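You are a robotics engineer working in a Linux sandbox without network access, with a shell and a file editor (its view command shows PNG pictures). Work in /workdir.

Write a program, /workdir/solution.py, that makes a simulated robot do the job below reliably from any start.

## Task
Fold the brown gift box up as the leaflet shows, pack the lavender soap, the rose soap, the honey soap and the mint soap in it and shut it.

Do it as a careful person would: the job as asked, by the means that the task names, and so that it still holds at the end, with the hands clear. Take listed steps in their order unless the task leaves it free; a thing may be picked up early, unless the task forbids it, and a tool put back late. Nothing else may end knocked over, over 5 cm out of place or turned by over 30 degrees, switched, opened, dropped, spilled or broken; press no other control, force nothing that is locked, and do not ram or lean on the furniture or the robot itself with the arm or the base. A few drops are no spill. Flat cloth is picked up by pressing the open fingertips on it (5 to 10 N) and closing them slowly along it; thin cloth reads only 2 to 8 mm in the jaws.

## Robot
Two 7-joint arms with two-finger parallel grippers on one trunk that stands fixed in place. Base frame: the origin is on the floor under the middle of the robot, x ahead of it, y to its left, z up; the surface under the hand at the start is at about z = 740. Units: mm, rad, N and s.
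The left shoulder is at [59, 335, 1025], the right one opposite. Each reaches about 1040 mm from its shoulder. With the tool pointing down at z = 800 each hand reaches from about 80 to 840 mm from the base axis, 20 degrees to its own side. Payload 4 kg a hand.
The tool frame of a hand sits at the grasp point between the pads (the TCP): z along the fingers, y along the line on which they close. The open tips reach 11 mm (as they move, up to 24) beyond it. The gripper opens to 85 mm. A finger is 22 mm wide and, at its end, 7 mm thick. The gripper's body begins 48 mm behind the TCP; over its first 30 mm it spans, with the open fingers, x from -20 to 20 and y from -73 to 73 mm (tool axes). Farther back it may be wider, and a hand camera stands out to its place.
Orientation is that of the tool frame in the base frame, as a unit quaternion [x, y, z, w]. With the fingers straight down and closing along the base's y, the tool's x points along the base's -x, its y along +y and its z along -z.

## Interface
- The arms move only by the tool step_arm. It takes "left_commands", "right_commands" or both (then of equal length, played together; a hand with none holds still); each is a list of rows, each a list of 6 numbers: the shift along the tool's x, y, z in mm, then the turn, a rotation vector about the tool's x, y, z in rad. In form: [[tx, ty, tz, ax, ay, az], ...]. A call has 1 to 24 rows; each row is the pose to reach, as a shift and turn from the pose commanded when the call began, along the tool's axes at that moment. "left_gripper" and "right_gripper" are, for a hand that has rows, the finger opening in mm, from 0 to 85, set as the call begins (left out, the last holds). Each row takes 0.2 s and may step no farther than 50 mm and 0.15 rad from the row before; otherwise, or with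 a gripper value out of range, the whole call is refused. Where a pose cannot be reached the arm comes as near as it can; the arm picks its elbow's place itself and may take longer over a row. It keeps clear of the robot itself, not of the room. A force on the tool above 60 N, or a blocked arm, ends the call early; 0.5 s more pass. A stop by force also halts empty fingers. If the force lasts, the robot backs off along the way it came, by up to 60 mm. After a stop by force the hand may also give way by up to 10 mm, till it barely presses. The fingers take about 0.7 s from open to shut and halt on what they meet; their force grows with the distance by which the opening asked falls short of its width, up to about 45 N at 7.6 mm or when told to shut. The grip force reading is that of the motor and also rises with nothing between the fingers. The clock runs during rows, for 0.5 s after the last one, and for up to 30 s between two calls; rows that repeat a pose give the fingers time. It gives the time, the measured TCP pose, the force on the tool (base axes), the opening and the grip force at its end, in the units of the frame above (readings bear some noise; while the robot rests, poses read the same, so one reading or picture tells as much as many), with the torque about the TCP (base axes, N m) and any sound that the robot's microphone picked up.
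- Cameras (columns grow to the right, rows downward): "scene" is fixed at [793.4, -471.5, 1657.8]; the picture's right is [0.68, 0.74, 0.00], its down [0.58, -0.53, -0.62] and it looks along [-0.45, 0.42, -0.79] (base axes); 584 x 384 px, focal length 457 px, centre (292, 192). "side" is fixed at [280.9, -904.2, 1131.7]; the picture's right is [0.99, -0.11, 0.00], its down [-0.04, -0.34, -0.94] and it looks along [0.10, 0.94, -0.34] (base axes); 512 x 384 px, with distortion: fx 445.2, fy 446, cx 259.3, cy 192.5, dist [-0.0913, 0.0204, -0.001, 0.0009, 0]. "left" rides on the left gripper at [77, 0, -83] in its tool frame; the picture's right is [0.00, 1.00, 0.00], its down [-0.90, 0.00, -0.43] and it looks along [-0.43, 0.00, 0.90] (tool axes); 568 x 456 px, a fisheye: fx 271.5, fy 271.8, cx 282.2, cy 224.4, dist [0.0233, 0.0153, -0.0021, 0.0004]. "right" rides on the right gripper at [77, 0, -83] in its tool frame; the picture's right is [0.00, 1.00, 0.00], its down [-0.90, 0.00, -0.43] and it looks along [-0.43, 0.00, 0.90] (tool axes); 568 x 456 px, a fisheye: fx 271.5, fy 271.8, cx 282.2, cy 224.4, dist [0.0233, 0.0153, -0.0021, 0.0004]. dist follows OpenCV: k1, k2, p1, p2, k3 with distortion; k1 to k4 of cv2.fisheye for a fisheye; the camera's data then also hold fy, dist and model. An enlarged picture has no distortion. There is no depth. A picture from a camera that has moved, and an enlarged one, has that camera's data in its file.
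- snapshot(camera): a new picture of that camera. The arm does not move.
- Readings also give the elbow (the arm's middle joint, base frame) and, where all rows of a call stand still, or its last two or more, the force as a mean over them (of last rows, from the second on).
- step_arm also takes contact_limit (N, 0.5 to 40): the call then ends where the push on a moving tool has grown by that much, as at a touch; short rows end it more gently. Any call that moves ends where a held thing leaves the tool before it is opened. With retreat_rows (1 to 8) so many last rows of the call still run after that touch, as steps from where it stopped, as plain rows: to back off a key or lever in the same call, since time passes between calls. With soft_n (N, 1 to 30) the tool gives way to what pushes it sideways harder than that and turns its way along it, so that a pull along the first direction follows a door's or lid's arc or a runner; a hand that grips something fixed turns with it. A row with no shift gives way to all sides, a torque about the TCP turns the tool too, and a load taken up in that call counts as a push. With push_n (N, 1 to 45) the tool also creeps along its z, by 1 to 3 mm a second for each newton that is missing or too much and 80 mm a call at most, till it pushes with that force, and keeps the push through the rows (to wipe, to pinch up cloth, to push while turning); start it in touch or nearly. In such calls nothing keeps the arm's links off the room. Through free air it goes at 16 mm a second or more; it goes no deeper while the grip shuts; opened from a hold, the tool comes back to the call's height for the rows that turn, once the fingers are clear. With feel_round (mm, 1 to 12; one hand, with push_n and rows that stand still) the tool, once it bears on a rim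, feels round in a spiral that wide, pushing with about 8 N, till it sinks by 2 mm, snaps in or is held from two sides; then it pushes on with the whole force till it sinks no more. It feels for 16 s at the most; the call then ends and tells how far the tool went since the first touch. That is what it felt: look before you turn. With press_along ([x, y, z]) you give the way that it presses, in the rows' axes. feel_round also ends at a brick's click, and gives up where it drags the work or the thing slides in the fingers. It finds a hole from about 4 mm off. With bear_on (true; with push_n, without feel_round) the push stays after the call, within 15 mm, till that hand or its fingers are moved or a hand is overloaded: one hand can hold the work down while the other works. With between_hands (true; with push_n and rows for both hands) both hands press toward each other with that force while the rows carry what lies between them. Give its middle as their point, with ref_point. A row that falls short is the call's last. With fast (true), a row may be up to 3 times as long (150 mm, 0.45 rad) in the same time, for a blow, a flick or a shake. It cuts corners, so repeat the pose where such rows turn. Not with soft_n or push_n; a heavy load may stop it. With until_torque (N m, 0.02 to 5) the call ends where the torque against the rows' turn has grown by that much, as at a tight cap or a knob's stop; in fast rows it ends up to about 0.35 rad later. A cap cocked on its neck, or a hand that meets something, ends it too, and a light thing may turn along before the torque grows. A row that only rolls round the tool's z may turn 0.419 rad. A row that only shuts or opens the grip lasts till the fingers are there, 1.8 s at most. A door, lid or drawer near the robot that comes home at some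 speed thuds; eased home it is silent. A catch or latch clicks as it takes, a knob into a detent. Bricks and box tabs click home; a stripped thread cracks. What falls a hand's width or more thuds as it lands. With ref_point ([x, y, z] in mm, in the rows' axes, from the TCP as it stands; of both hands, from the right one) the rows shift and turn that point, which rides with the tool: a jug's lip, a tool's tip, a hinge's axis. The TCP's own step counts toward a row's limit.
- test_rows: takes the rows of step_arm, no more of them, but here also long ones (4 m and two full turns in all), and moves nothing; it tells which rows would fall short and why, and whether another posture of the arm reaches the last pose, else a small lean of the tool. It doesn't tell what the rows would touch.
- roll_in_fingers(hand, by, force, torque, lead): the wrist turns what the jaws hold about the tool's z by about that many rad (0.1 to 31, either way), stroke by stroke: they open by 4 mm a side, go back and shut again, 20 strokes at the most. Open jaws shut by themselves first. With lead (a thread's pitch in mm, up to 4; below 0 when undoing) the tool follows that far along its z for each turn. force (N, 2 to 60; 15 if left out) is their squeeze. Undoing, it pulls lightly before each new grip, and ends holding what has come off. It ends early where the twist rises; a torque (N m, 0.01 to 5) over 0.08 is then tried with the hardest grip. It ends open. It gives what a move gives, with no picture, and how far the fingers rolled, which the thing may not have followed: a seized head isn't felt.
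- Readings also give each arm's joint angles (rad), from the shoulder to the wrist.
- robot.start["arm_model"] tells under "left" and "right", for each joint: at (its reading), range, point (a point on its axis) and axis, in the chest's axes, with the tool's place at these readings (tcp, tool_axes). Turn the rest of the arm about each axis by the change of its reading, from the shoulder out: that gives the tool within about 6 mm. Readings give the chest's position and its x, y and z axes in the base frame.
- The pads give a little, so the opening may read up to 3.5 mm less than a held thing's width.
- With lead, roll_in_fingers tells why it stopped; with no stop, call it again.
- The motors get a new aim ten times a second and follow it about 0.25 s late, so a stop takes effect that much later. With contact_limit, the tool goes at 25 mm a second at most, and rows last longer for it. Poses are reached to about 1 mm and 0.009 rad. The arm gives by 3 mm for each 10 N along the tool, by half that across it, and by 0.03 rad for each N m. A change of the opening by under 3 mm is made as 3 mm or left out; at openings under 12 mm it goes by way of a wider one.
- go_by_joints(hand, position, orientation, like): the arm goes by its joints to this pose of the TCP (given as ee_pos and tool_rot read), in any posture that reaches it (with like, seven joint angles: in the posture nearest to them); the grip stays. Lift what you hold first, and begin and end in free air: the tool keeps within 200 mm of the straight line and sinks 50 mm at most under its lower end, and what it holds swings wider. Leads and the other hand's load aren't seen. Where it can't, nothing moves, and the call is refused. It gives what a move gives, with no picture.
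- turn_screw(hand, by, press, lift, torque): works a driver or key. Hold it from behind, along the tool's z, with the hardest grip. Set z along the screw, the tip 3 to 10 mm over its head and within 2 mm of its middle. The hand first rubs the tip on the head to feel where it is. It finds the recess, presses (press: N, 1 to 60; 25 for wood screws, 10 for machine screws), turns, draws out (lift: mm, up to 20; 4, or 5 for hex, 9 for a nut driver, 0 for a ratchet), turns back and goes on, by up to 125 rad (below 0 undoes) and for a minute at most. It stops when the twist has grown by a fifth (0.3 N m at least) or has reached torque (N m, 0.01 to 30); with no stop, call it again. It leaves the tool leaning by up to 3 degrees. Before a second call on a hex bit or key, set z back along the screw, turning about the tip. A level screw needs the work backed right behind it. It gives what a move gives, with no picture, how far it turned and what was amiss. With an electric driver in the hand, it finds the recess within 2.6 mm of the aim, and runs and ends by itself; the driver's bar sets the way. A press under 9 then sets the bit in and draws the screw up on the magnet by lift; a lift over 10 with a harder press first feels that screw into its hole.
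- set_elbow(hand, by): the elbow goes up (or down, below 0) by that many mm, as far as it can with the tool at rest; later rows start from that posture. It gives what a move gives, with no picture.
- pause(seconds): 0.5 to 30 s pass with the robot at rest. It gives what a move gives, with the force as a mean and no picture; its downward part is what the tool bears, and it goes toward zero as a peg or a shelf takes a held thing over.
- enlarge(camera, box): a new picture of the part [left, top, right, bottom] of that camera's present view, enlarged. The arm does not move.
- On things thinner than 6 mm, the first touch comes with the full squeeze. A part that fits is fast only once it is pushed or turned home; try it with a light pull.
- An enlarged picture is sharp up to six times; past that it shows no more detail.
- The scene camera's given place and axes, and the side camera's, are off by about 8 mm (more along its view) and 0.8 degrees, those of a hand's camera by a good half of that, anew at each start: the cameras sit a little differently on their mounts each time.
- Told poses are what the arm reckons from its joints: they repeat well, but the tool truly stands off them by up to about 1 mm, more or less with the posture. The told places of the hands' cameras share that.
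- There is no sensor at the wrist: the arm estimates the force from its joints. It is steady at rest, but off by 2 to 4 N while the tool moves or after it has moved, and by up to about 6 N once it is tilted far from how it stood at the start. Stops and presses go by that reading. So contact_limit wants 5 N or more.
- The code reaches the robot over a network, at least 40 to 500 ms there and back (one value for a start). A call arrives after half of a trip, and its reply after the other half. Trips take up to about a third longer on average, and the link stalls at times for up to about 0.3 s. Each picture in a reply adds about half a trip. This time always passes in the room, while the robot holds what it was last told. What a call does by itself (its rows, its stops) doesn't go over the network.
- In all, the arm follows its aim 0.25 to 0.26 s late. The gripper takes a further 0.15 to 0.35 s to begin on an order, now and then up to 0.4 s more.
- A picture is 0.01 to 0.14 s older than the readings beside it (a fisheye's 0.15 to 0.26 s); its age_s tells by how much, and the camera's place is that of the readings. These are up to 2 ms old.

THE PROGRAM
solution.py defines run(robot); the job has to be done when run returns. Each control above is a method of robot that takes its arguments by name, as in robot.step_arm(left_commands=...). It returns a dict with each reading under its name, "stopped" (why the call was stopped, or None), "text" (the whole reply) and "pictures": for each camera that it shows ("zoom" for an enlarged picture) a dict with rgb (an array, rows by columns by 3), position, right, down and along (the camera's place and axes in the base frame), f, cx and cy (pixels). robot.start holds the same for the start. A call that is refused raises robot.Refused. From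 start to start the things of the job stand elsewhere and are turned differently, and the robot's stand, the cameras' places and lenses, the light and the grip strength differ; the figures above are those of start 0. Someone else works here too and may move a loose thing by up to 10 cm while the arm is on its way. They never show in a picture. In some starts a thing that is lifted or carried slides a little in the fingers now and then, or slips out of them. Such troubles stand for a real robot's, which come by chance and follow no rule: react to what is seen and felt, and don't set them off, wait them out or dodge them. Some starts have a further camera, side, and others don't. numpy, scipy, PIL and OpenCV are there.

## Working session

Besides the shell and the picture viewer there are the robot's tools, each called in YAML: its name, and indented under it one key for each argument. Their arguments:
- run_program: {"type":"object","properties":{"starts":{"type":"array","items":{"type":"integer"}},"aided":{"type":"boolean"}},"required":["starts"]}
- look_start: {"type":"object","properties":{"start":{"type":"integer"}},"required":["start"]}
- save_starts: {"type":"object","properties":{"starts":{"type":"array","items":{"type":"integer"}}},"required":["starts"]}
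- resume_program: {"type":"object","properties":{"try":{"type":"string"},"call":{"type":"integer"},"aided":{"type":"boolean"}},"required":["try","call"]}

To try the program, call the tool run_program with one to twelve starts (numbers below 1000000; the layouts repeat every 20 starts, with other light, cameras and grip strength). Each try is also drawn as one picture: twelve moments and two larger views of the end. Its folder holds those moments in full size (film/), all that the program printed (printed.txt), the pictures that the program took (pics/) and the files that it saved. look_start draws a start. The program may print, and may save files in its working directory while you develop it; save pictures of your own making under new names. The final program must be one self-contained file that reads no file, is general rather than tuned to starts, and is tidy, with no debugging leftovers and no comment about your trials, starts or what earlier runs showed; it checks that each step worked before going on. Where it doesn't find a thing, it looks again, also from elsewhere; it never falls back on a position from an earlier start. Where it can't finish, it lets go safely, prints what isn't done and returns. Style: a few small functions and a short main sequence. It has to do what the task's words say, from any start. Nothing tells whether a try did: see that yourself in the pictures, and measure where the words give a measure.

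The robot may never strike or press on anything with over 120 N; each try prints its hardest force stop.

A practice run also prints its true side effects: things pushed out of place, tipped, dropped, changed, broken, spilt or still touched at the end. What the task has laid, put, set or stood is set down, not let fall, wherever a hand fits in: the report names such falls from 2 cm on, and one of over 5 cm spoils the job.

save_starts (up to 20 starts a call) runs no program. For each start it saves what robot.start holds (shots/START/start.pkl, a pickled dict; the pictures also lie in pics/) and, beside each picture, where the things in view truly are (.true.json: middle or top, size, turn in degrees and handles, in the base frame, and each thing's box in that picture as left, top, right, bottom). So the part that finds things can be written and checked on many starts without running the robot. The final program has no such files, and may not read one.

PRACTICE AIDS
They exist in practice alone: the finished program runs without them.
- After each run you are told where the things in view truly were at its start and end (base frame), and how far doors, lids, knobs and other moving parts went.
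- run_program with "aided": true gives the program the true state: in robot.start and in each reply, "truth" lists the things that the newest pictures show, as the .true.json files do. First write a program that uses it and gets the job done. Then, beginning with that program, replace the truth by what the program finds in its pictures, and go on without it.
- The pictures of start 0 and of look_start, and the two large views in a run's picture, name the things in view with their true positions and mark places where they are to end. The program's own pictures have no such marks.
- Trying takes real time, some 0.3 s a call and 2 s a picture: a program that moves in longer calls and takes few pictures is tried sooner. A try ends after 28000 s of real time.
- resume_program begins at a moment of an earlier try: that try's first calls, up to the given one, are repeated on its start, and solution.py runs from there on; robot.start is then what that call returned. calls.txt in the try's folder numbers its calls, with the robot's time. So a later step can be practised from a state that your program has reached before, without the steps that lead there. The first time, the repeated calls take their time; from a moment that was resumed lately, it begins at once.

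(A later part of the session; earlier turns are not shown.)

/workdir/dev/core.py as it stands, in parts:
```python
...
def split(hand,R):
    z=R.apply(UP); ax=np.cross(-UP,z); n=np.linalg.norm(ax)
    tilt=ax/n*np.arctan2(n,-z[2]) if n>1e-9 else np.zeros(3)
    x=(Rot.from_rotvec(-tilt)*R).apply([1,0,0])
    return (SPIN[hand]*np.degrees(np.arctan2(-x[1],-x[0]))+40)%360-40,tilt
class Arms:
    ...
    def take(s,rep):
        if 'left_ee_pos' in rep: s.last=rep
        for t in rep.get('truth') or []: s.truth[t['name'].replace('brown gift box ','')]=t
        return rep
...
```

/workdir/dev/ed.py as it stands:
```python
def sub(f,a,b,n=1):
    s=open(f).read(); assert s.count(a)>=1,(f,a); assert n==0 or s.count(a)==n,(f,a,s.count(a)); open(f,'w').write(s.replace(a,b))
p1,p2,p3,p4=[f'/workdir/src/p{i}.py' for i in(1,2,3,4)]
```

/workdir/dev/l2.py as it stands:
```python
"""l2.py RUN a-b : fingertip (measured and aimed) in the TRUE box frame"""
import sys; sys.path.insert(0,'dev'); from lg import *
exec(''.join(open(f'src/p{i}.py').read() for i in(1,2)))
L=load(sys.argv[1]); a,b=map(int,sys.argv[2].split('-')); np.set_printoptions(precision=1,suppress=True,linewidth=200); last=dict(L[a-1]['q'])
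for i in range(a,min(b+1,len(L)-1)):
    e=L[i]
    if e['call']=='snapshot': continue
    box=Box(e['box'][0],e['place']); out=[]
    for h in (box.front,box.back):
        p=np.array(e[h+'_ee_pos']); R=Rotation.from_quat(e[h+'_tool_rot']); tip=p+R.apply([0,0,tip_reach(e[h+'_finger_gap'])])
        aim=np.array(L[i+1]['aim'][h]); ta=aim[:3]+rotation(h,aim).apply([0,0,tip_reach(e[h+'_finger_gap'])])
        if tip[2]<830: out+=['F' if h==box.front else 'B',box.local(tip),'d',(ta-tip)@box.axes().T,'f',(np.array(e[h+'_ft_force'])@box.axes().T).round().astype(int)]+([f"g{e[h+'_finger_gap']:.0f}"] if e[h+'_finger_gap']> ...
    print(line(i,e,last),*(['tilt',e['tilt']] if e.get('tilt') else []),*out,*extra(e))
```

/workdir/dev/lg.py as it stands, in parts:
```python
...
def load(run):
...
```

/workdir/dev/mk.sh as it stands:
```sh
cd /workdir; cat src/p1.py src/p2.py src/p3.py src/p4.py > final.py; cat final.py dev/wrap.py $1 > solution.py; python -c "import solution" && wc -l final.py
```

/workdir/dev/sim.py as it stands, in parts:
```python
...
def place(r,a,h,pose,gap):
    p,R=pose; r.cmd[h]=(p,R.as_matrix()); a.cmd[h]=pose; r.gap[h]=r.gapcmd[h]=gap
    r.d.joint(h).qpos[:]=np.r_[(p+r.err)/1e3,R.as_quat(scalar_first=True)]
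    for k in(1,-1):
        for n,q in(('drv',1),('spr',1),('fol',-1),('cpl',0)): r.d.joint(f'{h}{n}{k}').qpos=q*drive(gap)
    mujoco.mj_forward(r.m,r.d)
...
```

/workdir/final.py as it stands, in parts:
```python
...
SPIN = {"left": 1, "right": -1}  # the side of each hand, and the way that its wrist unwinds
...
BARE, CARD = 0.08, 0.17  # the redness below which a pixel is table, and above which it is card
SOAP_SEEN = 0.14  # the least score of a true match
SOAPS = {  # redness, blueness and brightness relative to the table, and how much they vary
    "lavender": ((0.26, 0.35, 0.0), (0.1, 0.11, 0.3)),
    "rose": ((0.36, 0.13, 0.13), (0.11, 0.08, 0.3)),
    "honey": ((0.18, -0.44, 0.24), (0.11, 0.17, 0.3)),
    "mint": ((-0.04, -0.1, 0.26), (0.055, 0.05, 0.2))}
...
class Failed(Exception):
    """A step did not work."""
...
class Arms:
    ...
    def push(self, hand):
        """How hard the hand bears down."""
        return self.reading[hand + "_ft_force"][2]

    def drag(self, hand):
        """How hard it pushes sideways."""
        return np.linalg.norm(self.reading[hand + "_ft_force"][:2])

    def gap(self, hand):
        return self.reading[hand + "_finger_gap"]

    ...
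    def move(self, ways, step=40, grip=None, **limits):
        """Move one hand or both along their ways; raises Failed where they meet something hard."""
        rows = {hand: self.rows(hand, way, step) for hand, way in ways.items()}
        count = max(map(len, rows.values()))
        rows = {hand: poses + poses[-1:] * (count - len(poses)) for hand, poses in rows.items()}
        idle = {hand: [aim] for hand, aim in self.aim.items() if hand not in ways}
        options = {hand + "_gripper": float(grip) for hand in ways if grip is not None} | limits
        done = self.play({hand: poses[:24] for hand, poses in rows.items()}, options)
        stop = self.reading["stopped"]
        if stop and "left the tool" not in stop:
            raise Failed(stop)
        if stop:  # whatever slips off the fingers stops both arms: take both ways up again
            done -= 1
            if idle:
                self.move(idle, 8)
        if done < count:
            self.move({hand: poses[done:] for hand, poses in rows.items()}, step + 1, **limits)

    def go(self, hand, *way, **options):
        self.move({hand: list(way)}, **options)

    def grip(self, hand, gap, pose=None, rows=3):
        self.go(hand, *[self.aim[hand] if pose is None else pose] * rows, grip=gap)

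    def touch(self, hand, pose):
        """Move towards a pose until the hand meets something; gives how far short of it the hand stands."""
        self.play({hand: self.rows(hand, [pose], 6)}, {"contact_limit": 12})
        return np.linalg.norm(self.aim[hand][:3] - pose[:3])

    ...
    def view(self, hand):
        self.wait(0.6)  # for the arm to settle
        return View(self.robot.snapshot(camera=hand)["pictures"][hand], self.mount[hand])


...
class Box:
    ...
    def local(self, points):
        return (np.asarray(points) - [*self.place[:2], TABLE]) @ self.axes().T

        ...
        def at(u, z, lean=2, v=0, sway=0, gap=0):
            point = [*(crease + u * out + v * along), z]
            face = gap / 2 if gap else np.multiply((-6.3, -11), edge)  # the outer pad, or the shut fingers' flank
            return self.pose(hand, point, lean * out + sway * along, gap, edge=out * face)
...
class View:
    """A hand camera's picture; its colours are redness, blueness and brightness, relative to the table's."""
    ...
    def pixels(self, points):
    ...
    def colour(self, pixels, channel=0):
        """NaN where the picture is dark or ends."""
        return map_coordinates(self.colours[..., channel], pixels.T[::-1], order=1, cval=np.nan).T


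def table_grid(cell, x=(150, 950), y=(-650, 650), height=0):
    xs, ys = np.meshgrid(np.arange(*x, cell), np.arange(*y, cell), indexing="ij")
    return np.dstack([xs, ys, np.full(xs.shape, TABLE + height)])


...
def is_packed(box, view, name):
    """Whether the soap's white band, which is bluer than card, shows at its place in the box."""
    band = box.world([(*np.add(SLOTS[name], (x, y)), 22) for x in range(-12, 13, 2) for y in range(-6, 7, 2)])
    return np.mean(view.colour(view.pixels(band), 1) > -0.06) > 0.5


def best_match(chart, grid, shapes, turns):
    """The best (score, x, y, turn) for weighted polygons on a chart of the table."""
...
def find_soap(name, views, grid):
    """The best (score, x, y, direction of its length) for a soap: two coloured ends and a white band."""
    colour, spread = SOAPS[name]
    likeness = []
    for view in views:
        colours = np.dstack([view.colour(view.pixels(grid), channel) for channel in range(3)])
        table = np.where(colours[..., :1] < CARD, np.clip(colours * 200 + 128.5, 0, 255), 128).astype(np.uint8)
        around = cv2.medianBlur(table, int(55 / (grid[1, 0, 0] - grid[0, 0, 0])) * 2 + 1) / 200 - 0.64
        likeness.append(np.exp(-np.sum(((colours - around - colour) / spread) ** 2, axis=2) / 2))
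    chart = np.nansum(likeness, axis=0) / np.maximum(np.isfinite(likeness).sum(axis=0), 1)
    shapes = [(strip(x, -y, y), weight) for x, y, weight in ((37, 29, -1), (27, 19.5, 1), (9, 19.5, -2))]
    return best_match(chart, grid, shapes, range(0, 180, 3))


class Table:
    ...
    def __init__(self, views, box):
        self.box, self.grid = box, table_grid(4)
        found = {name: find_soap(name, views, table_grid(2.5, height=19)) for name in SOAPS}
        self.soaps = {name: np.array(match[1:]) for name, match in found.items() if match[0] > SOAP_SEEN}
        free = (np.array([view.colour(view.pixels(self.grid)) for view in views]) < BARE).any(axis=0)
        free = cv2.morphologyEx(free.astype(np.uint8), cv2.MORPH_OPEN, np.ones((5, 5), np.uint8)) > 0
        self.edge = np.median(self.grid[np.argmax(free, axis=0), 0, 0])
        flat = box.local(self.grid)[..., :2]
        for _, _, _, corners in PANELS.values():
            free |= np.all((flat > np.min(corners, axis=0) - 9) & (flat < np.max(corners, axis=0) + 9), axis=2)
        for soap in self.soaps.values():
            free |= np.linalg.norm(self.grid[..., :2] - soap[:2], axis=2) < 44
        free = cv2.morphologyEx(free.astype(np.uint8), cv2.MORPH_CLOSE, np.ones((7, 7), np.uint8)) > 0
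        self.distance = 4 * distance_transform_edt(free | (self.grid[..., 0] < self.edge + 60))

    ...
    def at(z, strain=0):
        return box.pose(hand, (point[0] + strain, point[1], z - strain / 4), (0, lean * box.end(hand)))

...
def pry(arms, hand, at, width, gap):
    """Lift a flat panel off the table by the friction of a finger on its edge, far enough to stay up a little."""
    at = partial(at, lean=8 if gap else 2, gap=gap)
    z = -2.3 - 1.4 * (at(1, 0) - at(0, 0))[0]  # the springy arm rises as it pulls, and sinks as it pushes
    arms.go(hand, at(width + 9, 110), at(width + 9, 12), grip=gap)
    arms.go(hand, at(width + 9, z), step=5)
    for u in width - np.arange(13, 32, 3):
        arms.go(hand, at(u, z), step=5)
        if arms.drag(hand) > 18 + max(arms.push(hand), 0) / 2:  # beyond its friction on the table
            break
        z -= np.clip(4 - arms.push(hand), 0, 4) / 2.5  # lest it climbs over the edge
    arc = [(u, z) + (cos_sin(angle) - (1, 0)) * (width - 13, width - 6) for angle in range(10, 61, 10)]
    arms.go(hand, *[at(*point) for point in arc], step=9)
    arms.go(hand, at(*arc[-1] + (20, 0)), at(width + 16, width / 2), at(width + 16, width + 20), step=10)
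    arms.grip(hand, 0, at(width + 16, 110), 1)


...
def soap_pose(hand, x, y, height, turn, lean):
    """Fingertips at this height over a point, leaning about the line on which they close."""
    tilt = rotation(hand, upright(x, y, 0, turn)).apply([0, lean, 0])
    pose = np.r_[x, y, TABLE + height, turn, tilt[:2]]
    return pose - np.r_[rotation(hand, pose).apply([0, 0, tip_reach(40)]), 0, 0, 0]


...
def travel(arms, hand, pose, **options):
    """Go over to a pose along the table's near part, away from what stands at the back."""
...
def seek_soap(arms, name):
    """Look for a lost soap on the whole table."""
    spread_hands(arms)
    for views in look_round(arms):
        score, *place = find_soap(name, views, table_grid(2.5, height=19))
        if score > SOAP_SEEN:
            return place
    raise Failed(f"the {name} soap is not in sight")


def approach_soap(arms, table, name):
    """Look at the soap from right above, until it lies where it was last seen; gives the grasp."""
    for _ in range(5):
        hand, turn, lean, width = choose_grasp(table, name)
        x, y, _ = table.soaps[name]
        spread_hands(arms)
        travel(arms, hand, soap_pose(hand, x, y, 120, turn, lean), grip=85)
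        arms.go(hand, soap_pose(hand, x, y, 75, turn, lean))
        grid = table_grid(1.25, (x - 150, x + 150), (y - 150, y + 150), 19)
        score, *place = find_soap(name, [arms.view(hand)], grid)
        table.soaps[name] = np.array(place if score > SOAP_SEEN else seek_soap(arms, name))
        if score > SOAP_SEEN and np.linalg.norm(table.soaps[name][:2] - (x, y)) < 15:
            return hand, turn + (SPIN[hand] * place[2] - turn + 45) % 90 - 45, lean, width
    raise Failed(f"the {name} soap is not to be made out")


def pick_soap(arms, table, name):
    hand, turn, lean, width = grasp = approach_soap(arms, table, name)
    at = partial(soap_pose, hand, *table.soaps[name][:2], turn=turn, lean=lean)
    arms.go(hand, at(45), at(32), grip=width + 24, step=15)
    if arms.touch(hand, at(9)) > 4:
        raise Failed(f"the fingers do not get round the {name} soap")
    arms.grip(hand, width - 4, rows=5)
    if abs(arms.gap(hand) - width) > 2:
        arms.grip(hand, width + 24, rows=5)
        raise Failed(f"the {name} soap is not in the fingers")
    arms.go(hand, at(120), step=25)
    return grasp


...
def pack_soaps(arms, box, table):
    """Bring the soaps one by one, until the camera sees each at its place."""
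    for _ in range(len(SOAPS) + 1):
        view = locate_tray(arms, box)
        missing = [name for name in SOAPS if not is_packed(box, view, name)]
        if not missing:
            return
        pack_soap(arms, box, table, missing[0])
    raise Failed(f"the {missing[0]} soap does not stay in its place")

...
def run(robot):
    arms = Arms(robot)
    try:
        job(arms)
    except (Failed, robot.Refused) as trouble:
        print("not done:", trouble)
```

```bash
cd /workdir && for s in 44 32 30; do echo == $s; python - <<E
import sys; sys.path.insert(0,'dev'); from lg import *
import subprocess
L=load('040_start$s')
P=[i for i,e in enumerate(L) if e['where'].startswith('pry') and e['step']=='fold_side']
last=P[-1]; j=last
while j-1 in P: j-=1
print(subprocess.run(f'python dev/l2.py 040_start$s {j}-{last+12} | cut -c1-190',shell=True,capture_output=True,text=True).stdout)
E
done
```

```text
== 44
103 180s pry:545  F [  0.8 -12.7   6.5] d [  0.2   0.1 -16.9] f [ 7 -4 34] B [-115.8   -0.8   14.9] d [-0.2  0.2 -0.1] f [0 0 1] g40
104 182s pry:546  F [  0.8 -12.7   6.5] d [  0.2   0.1 -16.9] f [ 7 -4 34] B [-117.1   -1.1    2.9] d [ 1.1  0.5 -3.9] f [2 2 6] g40
105 183s pry:548  F [  0.1 -12.4   6.5] d [ -0.1  -0.2 -16.9] f [ 8 -4 34] B [-106.1   -0.     3.1] d [11.1 -0.6 -3.8] f [-14  -1   3] g42
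106 184s pry:548  F [  0.2 -12.1   6.8] d [ -0.3  -0.5 -17.2] f [ 8 -4 35] B [-105.2    0.8    3.6] d [13.1 -1.3 -4.8] f [-17   0   2] g42
107 185s pry:548  F [ -1.6 -13.    6.8] d [ -1.2  -0.7 -17.2] f [10 -3 36] B [-97.7  -3.2   5.7] d [ 5.6 -0.  -8. ] f [-5  3 10] g41
108 186s pry:548  F [ -1.6 -13.    6.9] d [ -1.2  -0.7 -17.3] f [10 -3 35] B [-95.1  -3.5   5.9] d [ 6.1  0.3 -8.2] f [-4  2  9] g41
109 187s pry:548  F [ -1.7 -13.    6.9] d [ -1.1  -0.7 -17.3] f [10 -3 35] B [-93.   -3.5   5.6] d [ 7.   0.4 -7.9] f [-5  2 11] g41
110 188s pry:548  F [ -1.7 -13.    6.9] d [ -1.1  -0.7 -17.3] f [10 -3 36] B [-89.9  -3.9   5.5] d [ 6.9  0.9 -7.8] f [-4  2 10] g41
111 188s pry:548  F [ -1.7 -13.    6.9] d [ -1.1  -0.7 -17.3] f [10 -3 36] B [-86.5  -3.7   5.5] d [ 6.5  0.8 -7.8] f [-4  1 10] g41
112 190s pry:553  F [ -0.8 -13.    6.9] d [ -1.   -0.7 -17.3] f [11 -3 35] B [-59.1  -2.1  37.6] d [-0.7 -0.5 -0.6] f [0 2 0] g40
113 194s pry:554  F [ -1.  -13.    6.9] d [ -0.8  -0.7 -17.3] f [10 -3 36] B [-125.9   -3.7   74.9] d [-0.1 -0.1 -0.6] f [1 1 1] g40
114 195s pry:555  F [ -1.  -12.9   6.9] d [ -0.8  -0.8 -17.3] f [10 -3 36]
115 197s locate:496  F [ -1.  -12.9   6.9] d [ -0.8  -0.8 -17.3] f [ 9 -3 36]
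116 198s locate:497  F [ -1.  -12.9   6.9] d [ -0.8  -0.8 -17.3] f [10 -3 36]
118 200s fold_side:589  F [ -1.1 -12.9   6.9] d [ -0.7  -0.8 -17.3] f [ 9 -3 36]
119 202s crease:567  F [ -1.2 -12.8   6.9] d [ -0.6  -0.9 -17.3] f [10 -3 36] B [-144.7   43.6    2.9] d [-0.4  0.3 -1.3] f [0 1 2]
120 207s crease:568 Ls=134 F [ -1.  -12.5   6.9] d [ -0.8  -1.2 -17.3] f [10 -2 36] B [-52.9  44.1  33.5] d [ 0.6  0.2 -2.5] f [-2  1  5]
121 215s crease:570  F [ -1.1 -12.4   6.9] d [ -0.7  -1.3 -17.3] f [ 9 -2 36] B [-53.   44.2  33.4] d [ 0.7  0.1 -2.4] f [-2  1  5]
122 220s crease:571 Ls=79 F [ -1.2 -12.2   6.7] d [ -0.6  -1.5 -17.1] f [ 9 -2 35]
123 221s let_go:537  F [ -1.5 -13.2  19.5] d [-0.3  0.5  0.1] f [ 1  1 -1]
124 222s let_go:538 
125 224s locate:496 
126 225s locate:497 

== 32
169 323s pry:545  F [ -0.8 -12.5   7. ] d [  1.7  -0.1 -15.9] f [ 5 -5 36] B [-116.4   -0.1   15.2] d [-0.   0.7 -0.4] f [ 0 -1  0] g40
170 325s pry:546  F [ -0.8 -12.5   7. ] d [  1.7  -0.1 -15.9] f [ 5 -5 36] B [-118.     0.6    2.8] d [ 1.5  0.  -3.7] f [1 1 5] g40
171 326s pry:548  F [ -0.6 -12.3   7. ] d [  1.4  -0.4 -15.9] f [ 6 -5 36] B [-106.     1.5    2.5] d [11.4 -0.9 -3.2] f [-17  -2   1] g42
172 327s pry:548  F [ -1.1 -12.2   7. ] d [  0.9  -0.5 -15.9] f [ 7 -5 36] B [-105.5    2.2    3. ] d [12.9 -1.6 -4.9] f [-18  -4   1] g42
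173 328s pry:548  F [ -2.2 -12.3   6.8] d [  0.2  -0.3 -15.6] f [ 9 -5 37] B [-105.3    1.1    3. ] d [13.8 -2.1 -6.1] f [-17  -1   3] g42
174 329s pry:548  F [ -2.2 -12.3   6.8] d [  0.2  -0.3 -15.6] f [ 9 -5 36] B [-95.9  -0.2   5. ] d [ 7.4 -0.8 -8.7] f [-6  2 10] g41
175 330s pry:548  F [ -2.2 -12.3   6.8] d [  0.2  -0.3 -15.6] f [ 9 -5 36] B [-93.8  -0.5   5.3] d [ 8.3 -0.4 -9. ] f [-7  2 10] g41
176 331s pry:548  F [ -2.2 -12.3   6.8] d [  0.2  -0.3 -15.6] f [ 8 -5 36] B [-90.1  -0.7   5.3] d [ 7.6 -0.1 -9. ] f [-6 -1  9] g41
177 332s pry:548  F [ -2.2 -12.3   6.8] d [  0.2  -0.3 -15.6] f [ 8 -5 36] B [-86.7  -0.9   5.2] d [ 7.2  0.2 -8.9] f [-7  1 11] g41
178 334s pry:553  F [ -2.2 -12.3   6.8] d [  0.3  -0.4 -15.7] f [ 8 -5 36] B [-60.8  -0.   35.8] d [ 0.6 -0.4 -0.2] f [-1  2 -2] g40
179 337s pry:554  F [ -2.3 -12.3   6.8] d [  0.3  -0.4 -15.6] f [ 8 -4 36] B [-126.4   -1.7   74.6] d [-0.1  0.1 -0.3] f [1 0 0] g40
180 338s pry:555  F [ -2.4 -12.2   6.8] d [  0.5  -0.5 -15.7] f [ 8 -4 36]
181 340s locate:496  F [ -2.4 -12.3   6.8] d [  0.5  -0.4 -15.6] f [ 8 -4 36]
182 342s locate:497  F [ -2.5 -12.1   6.8] d [  0.6  -0.6 -15.7] f [ 8 -4 36]
184 344s fold_side:589  F [ -2.5 -12.1   6.8] d [  0.6  -0.6 -15.7] f [ 8 -4 36]
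185 346s crease:567  F [ -2.6 -12.1   6.8] d [  0.7  -0.6 -15.7] f [ 7 -4 36] B [-145.3   45.1    2.6] d [-0.2  0.3 -0.9] f [ 0 -1  2]
186 351s crease:568 Ls=133 F [ -2.5 -12.8   6.8] d [  0.6  -0.9 -15.7] f [ 7 -4 36] B [-54.2  45.1  33.8] d [ 1.6 -0.1 -2.8] f [-1  0  5]
187 360s crease:570  F [ -2.7 -12.8   6.8] d [  0.8  -0.9 -15.7] f [ 7 -4 36] B [-54.   45.1  33.4] d [ 1.3 -0.1 -2.4] f [-1  0  5]
188 363s crease:571 Ls=79 F [ -2.6 -12.7   6.9] d [  0.7  -1.  -15.8] f [ 7 -4 37]
189 365s let_go:537  F [ -3.7 -14.   21.1] d [1.8 0.3 0.1] f [0 0 2]
190 367s let_go:538 
191 368s locate:496 
192 370s locate:497 

== 30
103 172s pry:545  F [  0.1 -10.6   7.1] d [  0.1  -0.3 -17.6] f [ 6 -5 34] B [-117.    -0.7   14.3] d [-0.5  0.7  0.5] f [ 0  2 -1] g40
104 174s pry:546  F [  0.  -10.6   7.1] d [  0.2  -0.3 -17.6] f [ 6 -5 34] B [-119.4   -0.5    2.6] d [ 1.9  0.5 -3.5] f [1 2 4] g40
105 175s pry:548  F [  0.  -10.5   7.1] d [  0.2  -0.4 -17.6] f [ 7 -5 34] B [-105.7   -0.2    2.8] d [10.2  0.2 -3.4] f [-14  -1   1] g42
106 176s pry:548  F [  0.  -10.5   7.1] d [  0.2  -0.4 -17.6] f [ 7 -5 35] B [-105.3   -0.     2.8] d [12.8  0.  -4.6] f [-16  -1   0] g43
107 177s pry:548  F [ -0.5 -11.3   7.1] d [ -0.2  -0.6 -17.6] f [ 8 -5 34] B [-105.1    0.     2.9] d [14.6 -1.  -6.1] f [-18   1   3] g43
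108 178s pry:548  F [ -0.6 -11.4   7.1] d [ -0.1  -0.5 -17.6] f [ 8 -5 34] B [-104.4    0.     2.7] d [16.8 -1.1 -6.3] f [-20   0   1] g44
109 180s pry:553  F [ -1.9 -11.2   7.1] d [ -0.7  -0.7 -17.6] f [ 8 -4 34] B [-70.1  -2.6  34.8] d [-0.1  0.3  0.4] f [ 1  2 -2] g40
110 183s pry:554  F [ -2.1 -11.1   7.1] d [ -0.5  -0.8 -17.6] f [ 8 -4 34] B [-127.5   -3.3   73.8] d [0.1 0.2 0.4] f [0 1 0] g40
111 184s pry:555  F [ -2.1 -11.1   7.1] d [ -0.5  -0.8 -17.6] f [ 8 -4 34]
112 186s locate:496  F [ -2.2 -11.1   7.1] d [ -0.4  -0.8 -17.6] f [ 8 -4 34]
113 188s locate:497  F [ -2.2 -11.1   7.1] d [ -0.4  -0.8 -17.6] f [ 8 -4 34]
115 190s fold_side:589  F [ -1.3 -11.    7.1] d [ -0.3  -0.9 -17.6] f [ 8 -4 34]
116 193s crease:567  F [ -1.4 -11.    7.1] d [ -0.2  -0.9 -17.6] f [ 8 -4 34] B [-145.8   44.1    2.9] d [-0.3  0.3 -1.2] f [1 2 2]
117 198s crease:568 Ls=133 F [ -1.9 -11.4   7. ] d [ -0.6  -1.5 -17.5] f [ 8 -3 34] B [-55.2  42.9  32.7] d [ 1.   0.7 -1.6] f [-2  1  3]
118 206s crease:570  F [ -1.1 -11.3   7. ] d [ -0.4  -1.6 -17.5] f [ 7 -3 34] B [-54.1  43.1  32.3] d [ 0.8  0.5 -1.2] f [-2  2  2]
119 210s crease:571 Ls=79 F [ -1.2 -11.3   7. ] d [ -0.3  -1.6 -17.5] f [ 7 -3 33]
120 211s let_go:537  F [ -1.1 -12.3  19.6] d [-0.5  0.4 -0.1] f [ 0  0 -2]
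121 212s let_go:538 
122 214s locate:496 
123 215s locate:497 
```

```bash
cd /workdir && python dev/lg.py 040_start34 440-512 | cut -c1-160 | awk '{print $1,$2,$3}' | tr '\n' ';'; python - <<'E'
import sys; sys.path.insert(0,'dev'); from lg import *
L=load('040_start34'); last=None
for i,e in enumerate(L):
    t=e['T'].get('mint soap')
    cur=(t and np.round(t['centre']).tolist(), np.round(e.get('soaps',{}).get('mint',[0])).tolist())
    if cur!=last: print(i,e['where'],cur)
    last=cur
E
```

```text
440 758s look_round:476;442 759s look_round:476;444 762s look_round:475;445 763s look_round:476;447 764s look_round:476;449 768s look_round:475;450 769s look_round:476;452 770s look_round:476;454 776s look_round:475;455 777s look_round:475;456 778s look_round:476;458 780s look_round:476;460 783s look_round:475;461 784s look_round:476;463 785s look_round:476;465 788s look_round:475;466 790s look_round:476;468 791s look_round:476;470 797s look_round:475;471 798s look_round:475;472 799s look_round:476;474 800s look_round:476;476 804s look_round:475;477 805s look_round:476;479 806s look_round:476;481 809s look_round:475;482 810s look_round:476;484 812s look_round:476;486 813s withdraw:1010;487 815s stand_by:511;488 818s locate:496;489 819s locate:497;491 823s travel:888;492 825s travel:888;493 828s travel:888;494 830s approach_soap:913;495 831s approach_soap:915;497 832s pick_soap:925;498 834s touch:152;499 837s pick_soap:928;500 838s pick_soap:932;501 844s travel:888;502 845s travel:888;503 846s lower_soap:939;504 849s touch:152;505 850s release_soap:946;506 852s release_soap:947;507 853s release_soap:948;508 856s stand_by:511;509 859s locate:496;510 860s locate:497;512 861s stand_by:511;0  ([359.0, -236.0, 749.0], [0])
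16 travel:888 ([359.0, -236.0, 749.0], [360.0, -238.0, 87.0])
54 pick_soap:925 ([359.0, -236.0, 749.0], [358.0, -238.0, 84.0])
56 pick_soap:928 ([358.0, -236.0, 750.0], [358.0, -238.0, 84.0])
57 pick_soap:932 ([357.0, -236.0, 860.0], [358.0, -238.0, 84.0])
58 travel:888 ([364.0, -505.0, 861.0], [358.0, -238.0, 84.0])
59 lower_soap:939 ([364.0, -506.0, 809.0], [358.0, -238.0, 84.0])
60 touch:152 ([364.0, -505.0, 750.0], [358.0, -238.0, 84.0])
61 release_soap:946 ([364.0, -505.0, 749.0], [358.0, -238.0, 84.0])
64 stand_by:511 ([364.0, -505.0, 749.0], [366.0, -506.0, 0.0])
497 pick_soap:925 ([364.0, -505.0, 749.0], [364.0, -507.0, 177.0])
499 pick_soap:928 ([364.0, -507.0, 750.0], [364.0, -507.0, 177.0])
500 pick_soap:932 ([364.0, -507.0, 861.0], [364.0, -507.0, 177.0])
501 travel:888 ([475.0, 9.0, 863.0], [364.0, -507.0, 177.0])
502 travel:888 ([498.0, 9.0, 862.0], [364.0, -507.0, 177.0])
503 lower_soap:939 ([498.0, 9.0, 812.0], [364.0, -507.0, 177.0])
504 touch:152 ([498.0, 9.0, 752.0], [364.0, -507.0, 177.0])
508 stand_by:511 ([498.0, 9.0, 752.0], [498.0, 10.0, 90.0])
519 grip_side:598 ([498.0, 9.0, 753.0], [498.0, 10.0, 90.0])
520 raise_back:734 ([499.0, 14.0, 773.0], [498.0, 10.0, 90.0])
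522 raise_back:736 ([499.0, 9.0, 752.0], [498.0, 10.0, 90.0])
529 shut_lid:823 ([499.0, 10.0, 752.0], [498.0, 10.0, 90.0])
531 shut_lid:825 ([499.0, 5.0, 752.0], [498.0, 10.0, 90.0])
533 shut_lid:827 ([500.0, 15.0, 752.0], [498.0, 10.0, 90.0])
535 shut_lid:830 ([499.0, 18.0, 752.0], [498.0, 10.0, 90.0])
```

```bash
cd /workdir && cat dev/v18.py | head -40; python - <<'E'
import sys; sys.path.insert(0,'dev'); from lg import *
exec(''.join(open(f'src/p{i}.py').read() for i in(1,2)))
L=load('040_start34')
def V(e):
    p=dict(e['picture']); p['rgb']=cv2.imdecode(p['rgb'],1); return View(p,np.array(e['mount'][p['hand']]))
ims=[]
for i,e in enumerate(L):
    if e['call']=='snapshot' and e['where'].startswith('approach') and i>400:
        v=V(e); x,y=364,-505
        g=table_grid(1.25,(x-150,x+150),(y-150,y+150),19)
        print(i,e['picture']['hand'],np.round(find_soap('mint',[v],g),2))
        pts=np.array([[x+dx,y,759] for dx in(-20,0,20)]+[[x,y+45,740],[x,y-45,740],[x-50,y,740],[x+50,y,740]])
        print(np.round([v.colour(v.pixels(pts),c) for c in range(3)],2))
        ims.append(v.picture['rgb'])
cv2.imwrite('pics/t.png',np.hstack(ims[-3:])[...,::-1])
E
```

```text
exec(open("dev/v17.py").read().rsplit("if __name__",1)[0])
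print('A'); test({"lavender":((0.26,0.35,0.0),(0.1,0.11,0.3)),"rose":((0.36,0.13,0.13),(0.11,0.08,0.3)),"honey":((0.18,-0.44,0.24),(0.11,0.17,0.3)),"mint":((-0.04,-0.1,0.26),(0.055,0.05,0.2))},1,1)
print('B'); test({"lavender":((0.26,0.35,-0.03),(0.1,0.12,0.3)),"rose":((0.37,0.13,0.12),(0.11,0.07,0.3)),"honey":((0.16,-0.44,0.24),(0.12,0.19,0.3)),"mint":((-0.05,-0.11,0.25),(0.06,0.055,0.17))},1,1)
414 right [ 3.0000e-02  4.0400e+02 -5.0375e+02  6.0000e+00]
[[ 0.08  0.09  0.08  0.    0.08  0.1   0.03]
 [ 0.06  0.1   0.06  0.01  0.15  0.    0.02]
 [ 0.14  0.11  0.14 -0.    0.14  0.1  -0.02]]
435 right [ 1.100e-01  4.015e+02 -5.100e+02  1.740e+02]
[[ 0.08  0.09  0.   -0.02  0.08  0.04 -0.01]
 [ 0.1   0.11 -0.06 -0.02  0.14  0.01 -0.05]
 [ 0.11  0.08  0.11 -0.07  0.11  0.08 -0.27]]
496 right [ 3.6000e-01  3.6275e+02 -5.0750e+02  1.7700e+02]
[[-0.    0.09 -0.04 -0.02  0.05  0.04 -0.01]
 [-0.03  0.12 -0.11 -0.02  0.07  0.01 -0.05]
 [ 0.22  0.2   0.13 -0.1   0.16  0.07 -0.29]]
```

View /workdir/pics/t.png

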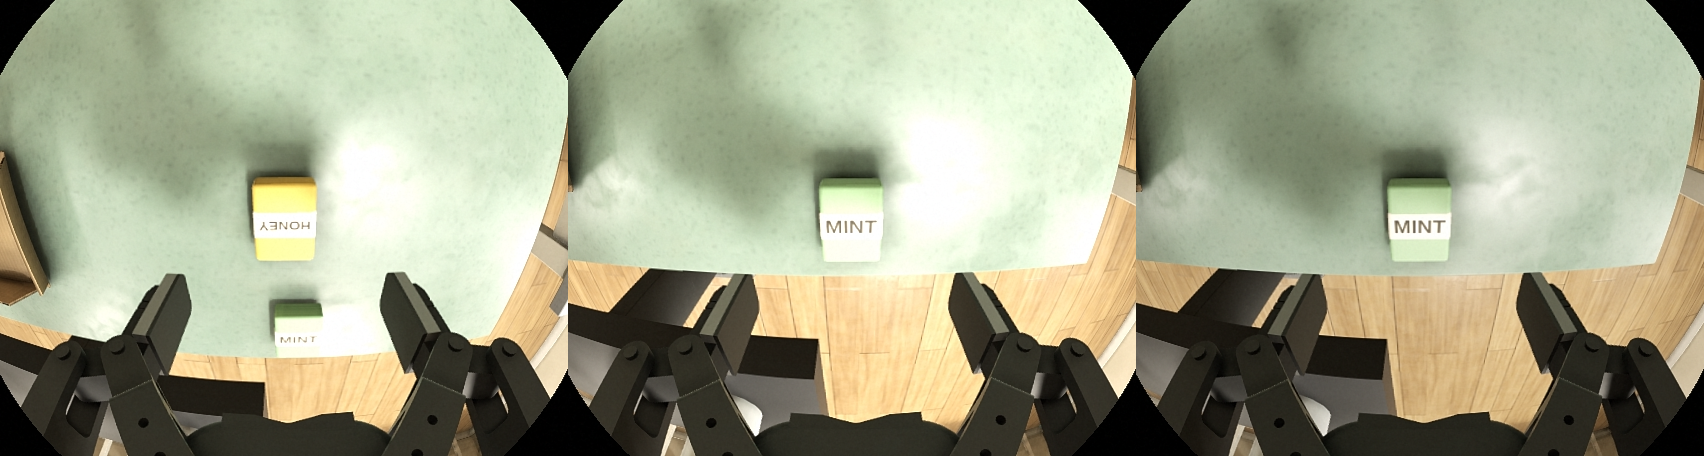

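```bash
cd /workdir && cat dev/v17.py | head -60; python - <<'E'
import sys; sys.path.insert(0,'dev'); from lg import *
exec(''.join(open(f'src/p{i}.py').read() for i in(1,2)))
L=load('040_start34')
def V(e):
    p=dict(e['picture']); p['rgb']=cv2.imdecode(p['rgb'],1); return View(p,np.array(e['mount'][p['hand']]))
vs=[V(e) for i,e in enumerate(L) if e['call']=='snapshot' and e['where'].startswith('look_round') and i>400]
x,y=364,-505
g=table_grid(2.5,(x-60,x+60),(y-60,y+60),19); G=table_grid(2.5,height=19)
ims=[]
for v in vs:
    px=v.pixels(np.array([[x,y,759.]]))[0]
    print(np.round(v.picture['position']),np.round(px),np.round(find_soap('mint',[v],g),2))
    c=np.round(px).astype(int); im=np.pad(v.picture['rgb'],((400,400),(400,400),(0,0)))[c[1]+370:c[1]+430,c[0]+370:c[0]+430]
    ims.append(cv2.resize(im,(180,180)) if im.shape[:2]==(60,60) else np.zeros((180,180,3),np.uint8))
for n in (6,12,18): print(n,np.round(find_soap('mint',vs[:n],G),2),np.round(find_soap('mint',vs[:n],g),2))
cv2.imwrite('pics/t.png',np.vstack([np.hstack(ims[0::2]),np.hstack(ims[1::2])])[...,::-1])
E
```

```text
exec(open('dev/ov.py').read().split("if __name__")[0])
np.set_printoptions(precision=2); import warnings; warnings.simplefilter('ignore')
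D=pickle.load(open('dev/soapset.pkl','rb'))
shapes = [(strip(x, -y, y), weight) for x, y, weight in ((37, 29, -1), (27, 19.5, 1), (9, 19.5, -2))]
def test(M,lo,hi):
    out={}
    for run,kind,g,C,T,names in D:
        grid=table_grid(*g)
        for n in names:
            mu,sp=map(np.array,M[n]); c=np.array(C,'f4')/sp; m=mu/sp
            s=np.clip(c@m/(m@m),lo,hi)[...,None]; lk=np.exp(-np.sum((c-s*m)**2,axis=3)/2)
            chart=np.nansum(lk,axis=0)/np.maximum(np.isfinite(lk).sum(axis=0),1)
            sc,x,y,_=best_match(chart,grid,shapes,range(0,180,15)); err=np.hypot(x-T[n][0],y-T[n][1])
            chart[np.linalg.norm(grid[...,:2]-T[n],axis=2)<50]=0
            out.setdefault((n,kind),[]).append((sc if err<9 else 0,best_match(chart,grid,shapes,range(0,180,30))[0]))
    for n in SOAPS: print('  ',n,*[f'{k} {np.sort(np.array(out[n,k])[:,0])[:2]} false {np.array(out[n,k])[:,1].max():.2f};' for k in('survey','close','tray')])
if __name__=='__main__':
    print('old'); test(SOAPS,1,1)
    print('scaled'); test(SOAPS,.65,1.2)
    M={"lavender":((0.27,0.35,0.0),(0.08,0.08,0.25)),"rose":((0.37,0.13,0.17),(0.07,0.06,0.2)),"honey":((0.2,-0.5,0.27),(0.07,0.1,0.25)),"mint":((-0.04,-0.1,0.27),(0.045,0.04,0.15))}
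    print('new'); test(M,.65,1.2)
[ 432.  114. 1103.] [ 129. -199.] [   0.  304. -565.  177.]
[ 431. -114. 1103.] [142. 297.] [ 7.00e-02  3.64e+02 -5.05e+02  1.77e+02]
[ 545.  170. 1103.] [612. 155.] [   0.  304. -565.  177.]
[ 543. -170. 1103.] [442. 275.] [ 1.400e-01  3.665e+02 -5.050e+02  1.770e+02]
[ 470.  377. 1123.] [250. 430.] [ 9.000e-02  3.665e+02 -4.950e+02  3.000e+00]
[ 470. -377. 1124.] [366.  10.] [ 3.00e-02  3.99e+02 -4.70e+02  2.10e+01]
[ 371.  114. 1103.] [  96. -178.] [   0.  304. -565.  177.]
[ 371. -114. 1103.] [172. 311.] [ 2.00e-02  3.94e+02 -5.45e+02  0.00e+00]
[ 484.  171. 1102.] [615. 126.] [   0.  304. -565.  177.]
[ 483. -170. 1103.] [458. 245.] [ 2.300e-01  3.665e+02 -5.050e+02  3.000e+00]
[ 410.  378. 1123.] [270. 430.] [ 1.300e-01  3.665e+02 -4.975e+02  1.770e+02]
[ 410. -377. 1123.] [319.   6.] [ 3.000e-02  3.665e+02 -5.050e+02  3.000e+00]
[ 492.  113. 1103.] [ 160. -219.] [   0.  304. -565.  177.]
[ 491. -113. 1103.] [114. 280.] [ 6.00e-02  3.64e+02 -5.05e+02  0.00e+00]
[ 604.  171. 1103.] [608. 180.] [   0.  304. -565.  177.]
[ 603. -170. 1103.] [427. 301.] [ 1.300e-01  3.665e+02 -5.050e+02  1.770e+02]
[ 529.  378. 1123.] [231. 430.] [ 4.00e-02  3.74e+02 -4.80e+02  1.59e+02]
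[ 530. -377. 1123.] [408.  17.] [ 3.000e-02  3.665e+02 -5.050e+02  3.000e+00]
6 [ 8.00e-02  3.65e+02 -5.00e+02  1.77e+02] [ 8.000e-02  3.665e+02 -5.025e+02  3.000e+00]
12 [ 9.000e-02  3.650e+02 -5.025e+02  1.770e+02] [ 9.000e-02  3.665e+02 -5.025e+02  1.770e+02]
18 [ 8.000e-02  3.650e+02 -5.025e+02  1.770e+02] [ 8.000e-02  3.665e+02 -5.025e+02  1.770e+02]
```

View /workdir/pics/t.png

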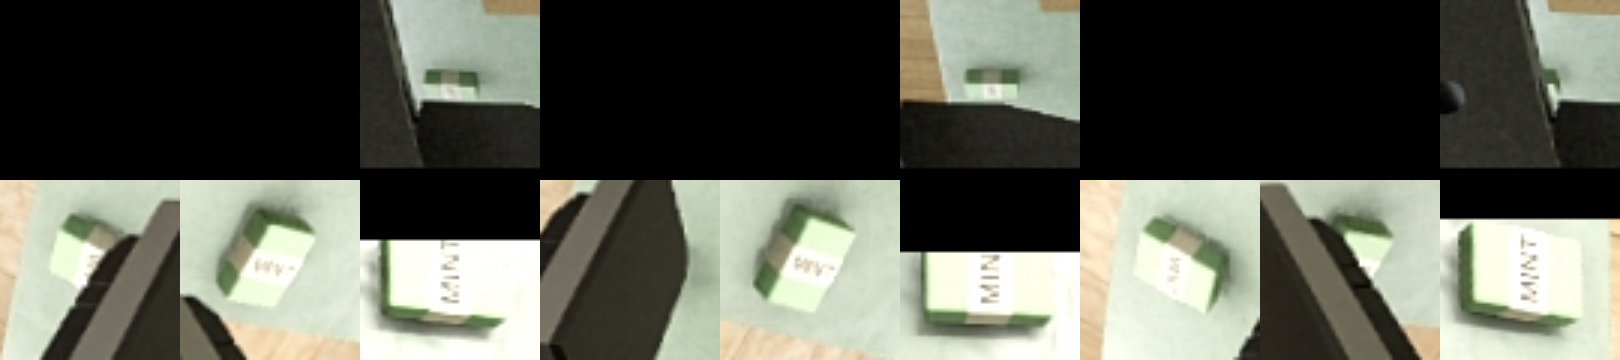

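```bash
cd /workdir && python - <<'E'
exec(open('dev/ed.py').read())
sub(p3,'''        if arms.drag(hand) > 18 + max(arms.push(hand), 0) / 2:  # beyond its friction on the table
            break
        z -= np.clip(4 - arms.push(hand), 0, 4) / 2.5  # lest it climbs over the edge
''','''        if arms.drag(hand) - 0.6 * max(arms.push(hand) - 3, 0) > 18:  # less its friction on the table
            break
''')
sub(p1,'SOAP_SEEN = 0.14  # the least score of a true match','SOAP_SEEN = 0.14  # the least score of a true match in up to six pictures; more of them drown false ones')
sub(p2,'''    """The best (score, x, y, direction of its length) for a soap: two coloured ends and a white band."""''',
 '''    """The x, y and lengthwise direction of a soap, told by two coloured ends and a white band; None if unseen."""''')
sub(p2,'''    return best_match(chart, grid, shapes, range(0, 180, 3))
''','''    score, *place = best_match(chart, grid, shapes, range(0, 180, 3))
    return place if score > SOAP_SEEN * min(6 / len(views), 1) else None
''')
sub(p2,'''{name: np.array(match[1:]) for name, match in found.items() if match[0] > SOAP_SEEN}''','''{name: np.array(place) for name, place in found.items() if place}''')
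sub(p3,'''        score, *place = find_soap(name, views, table_grid(2.5, height=19))
        if score > SOAP_SEEN:
            return place
''','''        if place := find_soap(name, views, table_grid(2.5, height=19)):
            return place
''')
sub(p3,'''def approach_soap(arms, table, name):
    """Look at the soap from right above, until''','''def spot_soap(arms, hand, name, x, y, turn, lean):
    """Look for a soap round this point from right above, then from farther back, as the light may glare on it."""
    grid = table_grid(1.25, (x - 150, x + 150), (y - 150, y + 150), 19)
    for back in (0, 45, 90):
        arms.go(hand, soap_pose(hand, x - back, y, 75 + back, turn, lean))
        if place := find_soap(name, [arms.view(hand)], grid):
            return place
    return None


def approach_soap(arms, table, name):
    """Look at the soap from close by, until''')
sub(p3,'''        arms.go(hand, soap_pose(hand, x, y, 75, turn, lean))
        grid = table_grid(1.25, (x - 150, x + 150), (y - 150, y + 150), 19)
        score, *place = find_soap(name, [arms.view(hand)], grid)
        table.soaps[name] = np.array(place if score > SOAP_SEEN else seek_soap(arms, name))
        if score > SOAP_SEEN and np.linalg.norm(table.soaps[name][:2] - (x, y)) < 15:
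''','''        place = spot_soap(arms, hand, name, x, y, turn, lean)
        table.soaps[name] = np.array(place or seek_soap(arms, name))
        if place and np.linalg.norm(table.soaps[name][:2] - (x, y)) < 15:
''')
sub(p3,'arms.go(hand, at(45), at(32), grip=width + 24, step=15)','arms.go(hand, at(75), at(45), at(32), grip=width + 24, step=15)')
E
awk 'length>120' src/*.py; sh dev/mk.sh; cat dev/v14.py; python - <<'E'
import sys; sys.path.insert(0,'dev'); from lg import *
import warnings; warnings.simplefilter('ignore')
src=''.join(open(f'src/p{i}.py').read() for i in(1,2))
exec(src.replace('    score, *place = best_match(chart, grid, shapes, range(0, 180, 3))\n','    score, *place = best_match(chart, grid, shapes, range(0, 180, 6))\n    chart[np.linalg.norm(grid[...,:2]-place[:2],axis=2)<50]=0\n    return np.round([score,*place,*best_match(chart, grid, shapes, range(0, 180, 15))],2).tolist()\n'))
L=load('040_start34')
def V(e):
    p=dict(e['picture']); p['rgb']=cv2.imdecode(p['rgb'],1); return View(p,np.array(e['mount'][p['hand']]))
vs=[V(e) for i,e in enumerate(L) if e['call']=='snapshot' and e['where'].startswith('look_round') and i>400]
for n in (6,12,18): print(n,find_soap('mint',vs[:n],table_grid(2.5,height=19)))
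E
```

```text
1057 final.py
exec(open('dev/ov.py').read().split("if __name__")[0])
np.set_printoptions(precision=2)
ims=[]
for run in [a for a in sys.argv[1:] if a[0]!='-']:
    L=load(run); S=[e for e in L if 'picture' in e and e['step']=='survey']; mount={h:np.zeros(6) for h in SPIN}; views=[]
    for e in S:
        p=dict(e['picture']); p['rgb']=cv2.imdecode(p['rgb'],1); views.append(View(p,mount[p['hand']]))
        if len(views)%6: continue
        x,y,turn=search_box(Box("left",(500,0,0)),views[-6:],range(-90,270,3)); box=Box("left",(x,y,turn)) if turn<90 else Box("right",(x,y,turn-180))
        ok=fit_box(box,views[-6:],list(mount.values()))
        print(run,'search',np.array([x,y,turn])-e['place'],ok,box.place-e['place'],*mount.values(),'share',np.array([card_share(box,v) for v in views[-6:]]),[len(card_edges(box,v,3)[0]) for v in views[-6:]])
        out=[]
        for n in SOAPS:
            s,*p=find_soap(n,views,table_grid(2.5,height=19)); out.append((n[0],round(s,2),round(np.linalg.norm(np.subtract(p[:2],e['T'][n+' soap']['centre'][:2])))))
        print('    ',out)
        if len(views)==6: ims+=[draw(box,v,run) for v in views]
sheet([cv2.resize(i,None,fx=.75,fy=.75,interpolation=cv2.INTER_AREA) for i in ims[:12]],cols=4)
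6 [0.08, 365.0, -502.5, 0.0, 0.02, 900.0, 615.0, 135.0]
12 [0.09, 365.0, -502.5, 0.0, 0.02, 177.5, -45.0, 45.0]
18 [0.08, 365.0, -502.5, 0.0, 0.01, 920.0, -527.5, 0.0]
```

```bash
cd /workdir && python - <<'E'
import sys; sys.path.insert(0,'dev'); from lg import *
# what happened to soaps that slipped
for run in ('040_start31','040_start32','040_start46','038_start22'):
    L=load(run)
    for i,e in enumerate(L):
        if 'left the tool' in e.get('text',''):
            held=None
            print(run,i,e['where'],[n for n,l in e['stack']][3:6],e['text'].split('\n')[-1][:40], 'hands',np.round(e['left_ee_pos']),np.round(e['right_ee_pos']))
            for n in ('lavender','rose','honey','mint'):
                a=L[i-1]['T'].get(n+' soap'); b=L[min(i+6,len(L)-1)]['T'].get(n+' soap')
                if a and np.linalg.norm(np.subtract(a['centre'],b['centre']))>3: print('    ',n,a['centre'],a['yaw'],'->',b['centre'],b['yaw'],b.get('tilt'))
E
```

```text
040_start31 57 pick_soap:932 ['pick_soap', 'clear_way', 'attempt'] stopped in row 4 (right hand): the held  hands [450. 280. 890.] [ 580. -334.  851.]
040_start31 430 travel:888 ['travel', 'lower_soap', 'pack_soap'] stopped in row 15 (left hand): the held  hands [436. 116. 885.] [ 450. -280.  890.]
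     rose [606.0, 331.0, 861.0] -177.0 -> [433.0, 162.0, 749.0] -110.0 0
040_start31 492 pick_soap:932 ['pick_soap', 'pack_soap', 'pack_soaps'] stopped in row 5 (right hand): the held  hands [450. 280. 891.] [ 473. -411.  883.]
040_start32 455 pick_soap:932 ['pick_soap', 'pack_soap', 'pack_soaps'] stopped in row 5 (left hand): the held t hands [523. 478. 884.] [ 451. -280.  890.]
040_start46 396 pick_soap:932 ['pick_soap', 'pack_soap', 'pack_soaps'] stopped in row 4 (left hand): the held t hands [449. 346. 856.] [ 451. -280.  890.]
     lavender [449.0, 347.0, 750.0] -3.0 -> [449.0, 352.0, 749.0] -2.0 0
040_start46 476 pick_soap:932 ['pick_soap', 'pack_soap', 'pack_soaps'] stopped in row 4 (right hand): the held  hands [450. 281. 890.] [ 377. -483.  857.]
     mint [378.0, -484.0, 750.0] -4.0 -> [374.0, -484.0, 749.0] -3.0 0
038_start22 382 pick_soap:914 ['pick_soap', 'pack_soap', 'pack_soaps'] stopped in row 4 (left hand): the held t hands [474. 357. 851.] [ 451. -281.  889.]
     lavender [474.0, 357.0, 750.0] -2.0 -> [472.0, 353.0, 749.0] 4.0 0
```

```bash
cd /workdir && python - <<'E'
exec(open('dev/ed.py').read())
sub(p3,'''    arms.go(hand, at(75), at(45), at(32), grip=width + 24, step=15)
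    if arms.touch(hand, at(9)) > 4:
        raise Failed(f"the fingers do not get round the {name} soap")
    arms.grip(hand, width - 4, rows=5)
    if abs(arms.gap(hand) - width) > 2:
        arms.grip(hand, width + 24, rows=5)
''','''    arms.go(hand, at(75), at(60), grip=width + 12, step=15)
    short = arms.touch(hand, at(9))
    if short > 20:
        raise Failed(f"the fingers do not get round the {name} soap")
    if short > 2:  # it may have fallen on another
        arms.go(hand, at(13 + short))
    arms.grip(hand, width - 4, rows=5)
    if abs(arms.gap(hand) - width) > 2:
        arms.grip(hand, width + 12, rows=5)
''')
sub(p3,'''        missing = [name for name in SOAPS if not is_packed(box, view, name)]
        if not missing:
            return
''','''        missing = [name for name in table.soaps if not is_packed(box, view, name)]
        if not missing:
            return
        table.soaps = {missing[0]: None} | table.soaps  # it stays first in line: if it falls, it lies on top
''')
E
cat > dev/s_fault.py <<'E'
rng = None; done_faults = set(); MODE = {}
real_lower, real_grip_side, real_survey = lower_soap, grip_side, survey
def survey(arms):
    global rng
    box, table = real_survey(arms)
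    MODE['tip'] = box.place[0] > 545; MODE['box'] = box
    rng = np.random.default_rng(int(abs(box.place[1]) * 100))
    return box, table
def lower_soap(arms, hand, at, width, name):
    if not MODE['tip'] and sys._getframe(1).f_code.co_name == 'pack_soap' and name not in done_faults:
        done_faults.add(name)
        pose = at(111)
        pose[:2] += (rng.uniform(-15, 15), SPIN[hand] * rng.uniform(0, 100 if hand == MODE['box'].front or rng.random() < .5 else 330))
        pose[3] += rng.uniform(-35, 0)
        travel(arms, hand, pose, step=30)
        arms.grip(hand, 50)
        raise Failed(f'TEST drop {name} at {MODE["box"].local(pose[:3])[:2].round()}')
    return real_lower(arms, hand, at, width, name)
def grip_side(arms, hand, pose):
    real_grip_side(arms, hand, pose)
    names = [f.name for f in __import__('traceback').extract_stack()]
    step = names[names.index('attempt') + 1]
    if MODE['tip'] and step in ('fold_front', 'shut_lid') and step not in done_faults:
        done_faults.add(step); print('TEST let go in', step)
        arms.grip(hand, 13)
E
awk 'length>120' src/*.py; sh dev/mk.sh dev/s_fault.py
```

```text
1061 final.py
```

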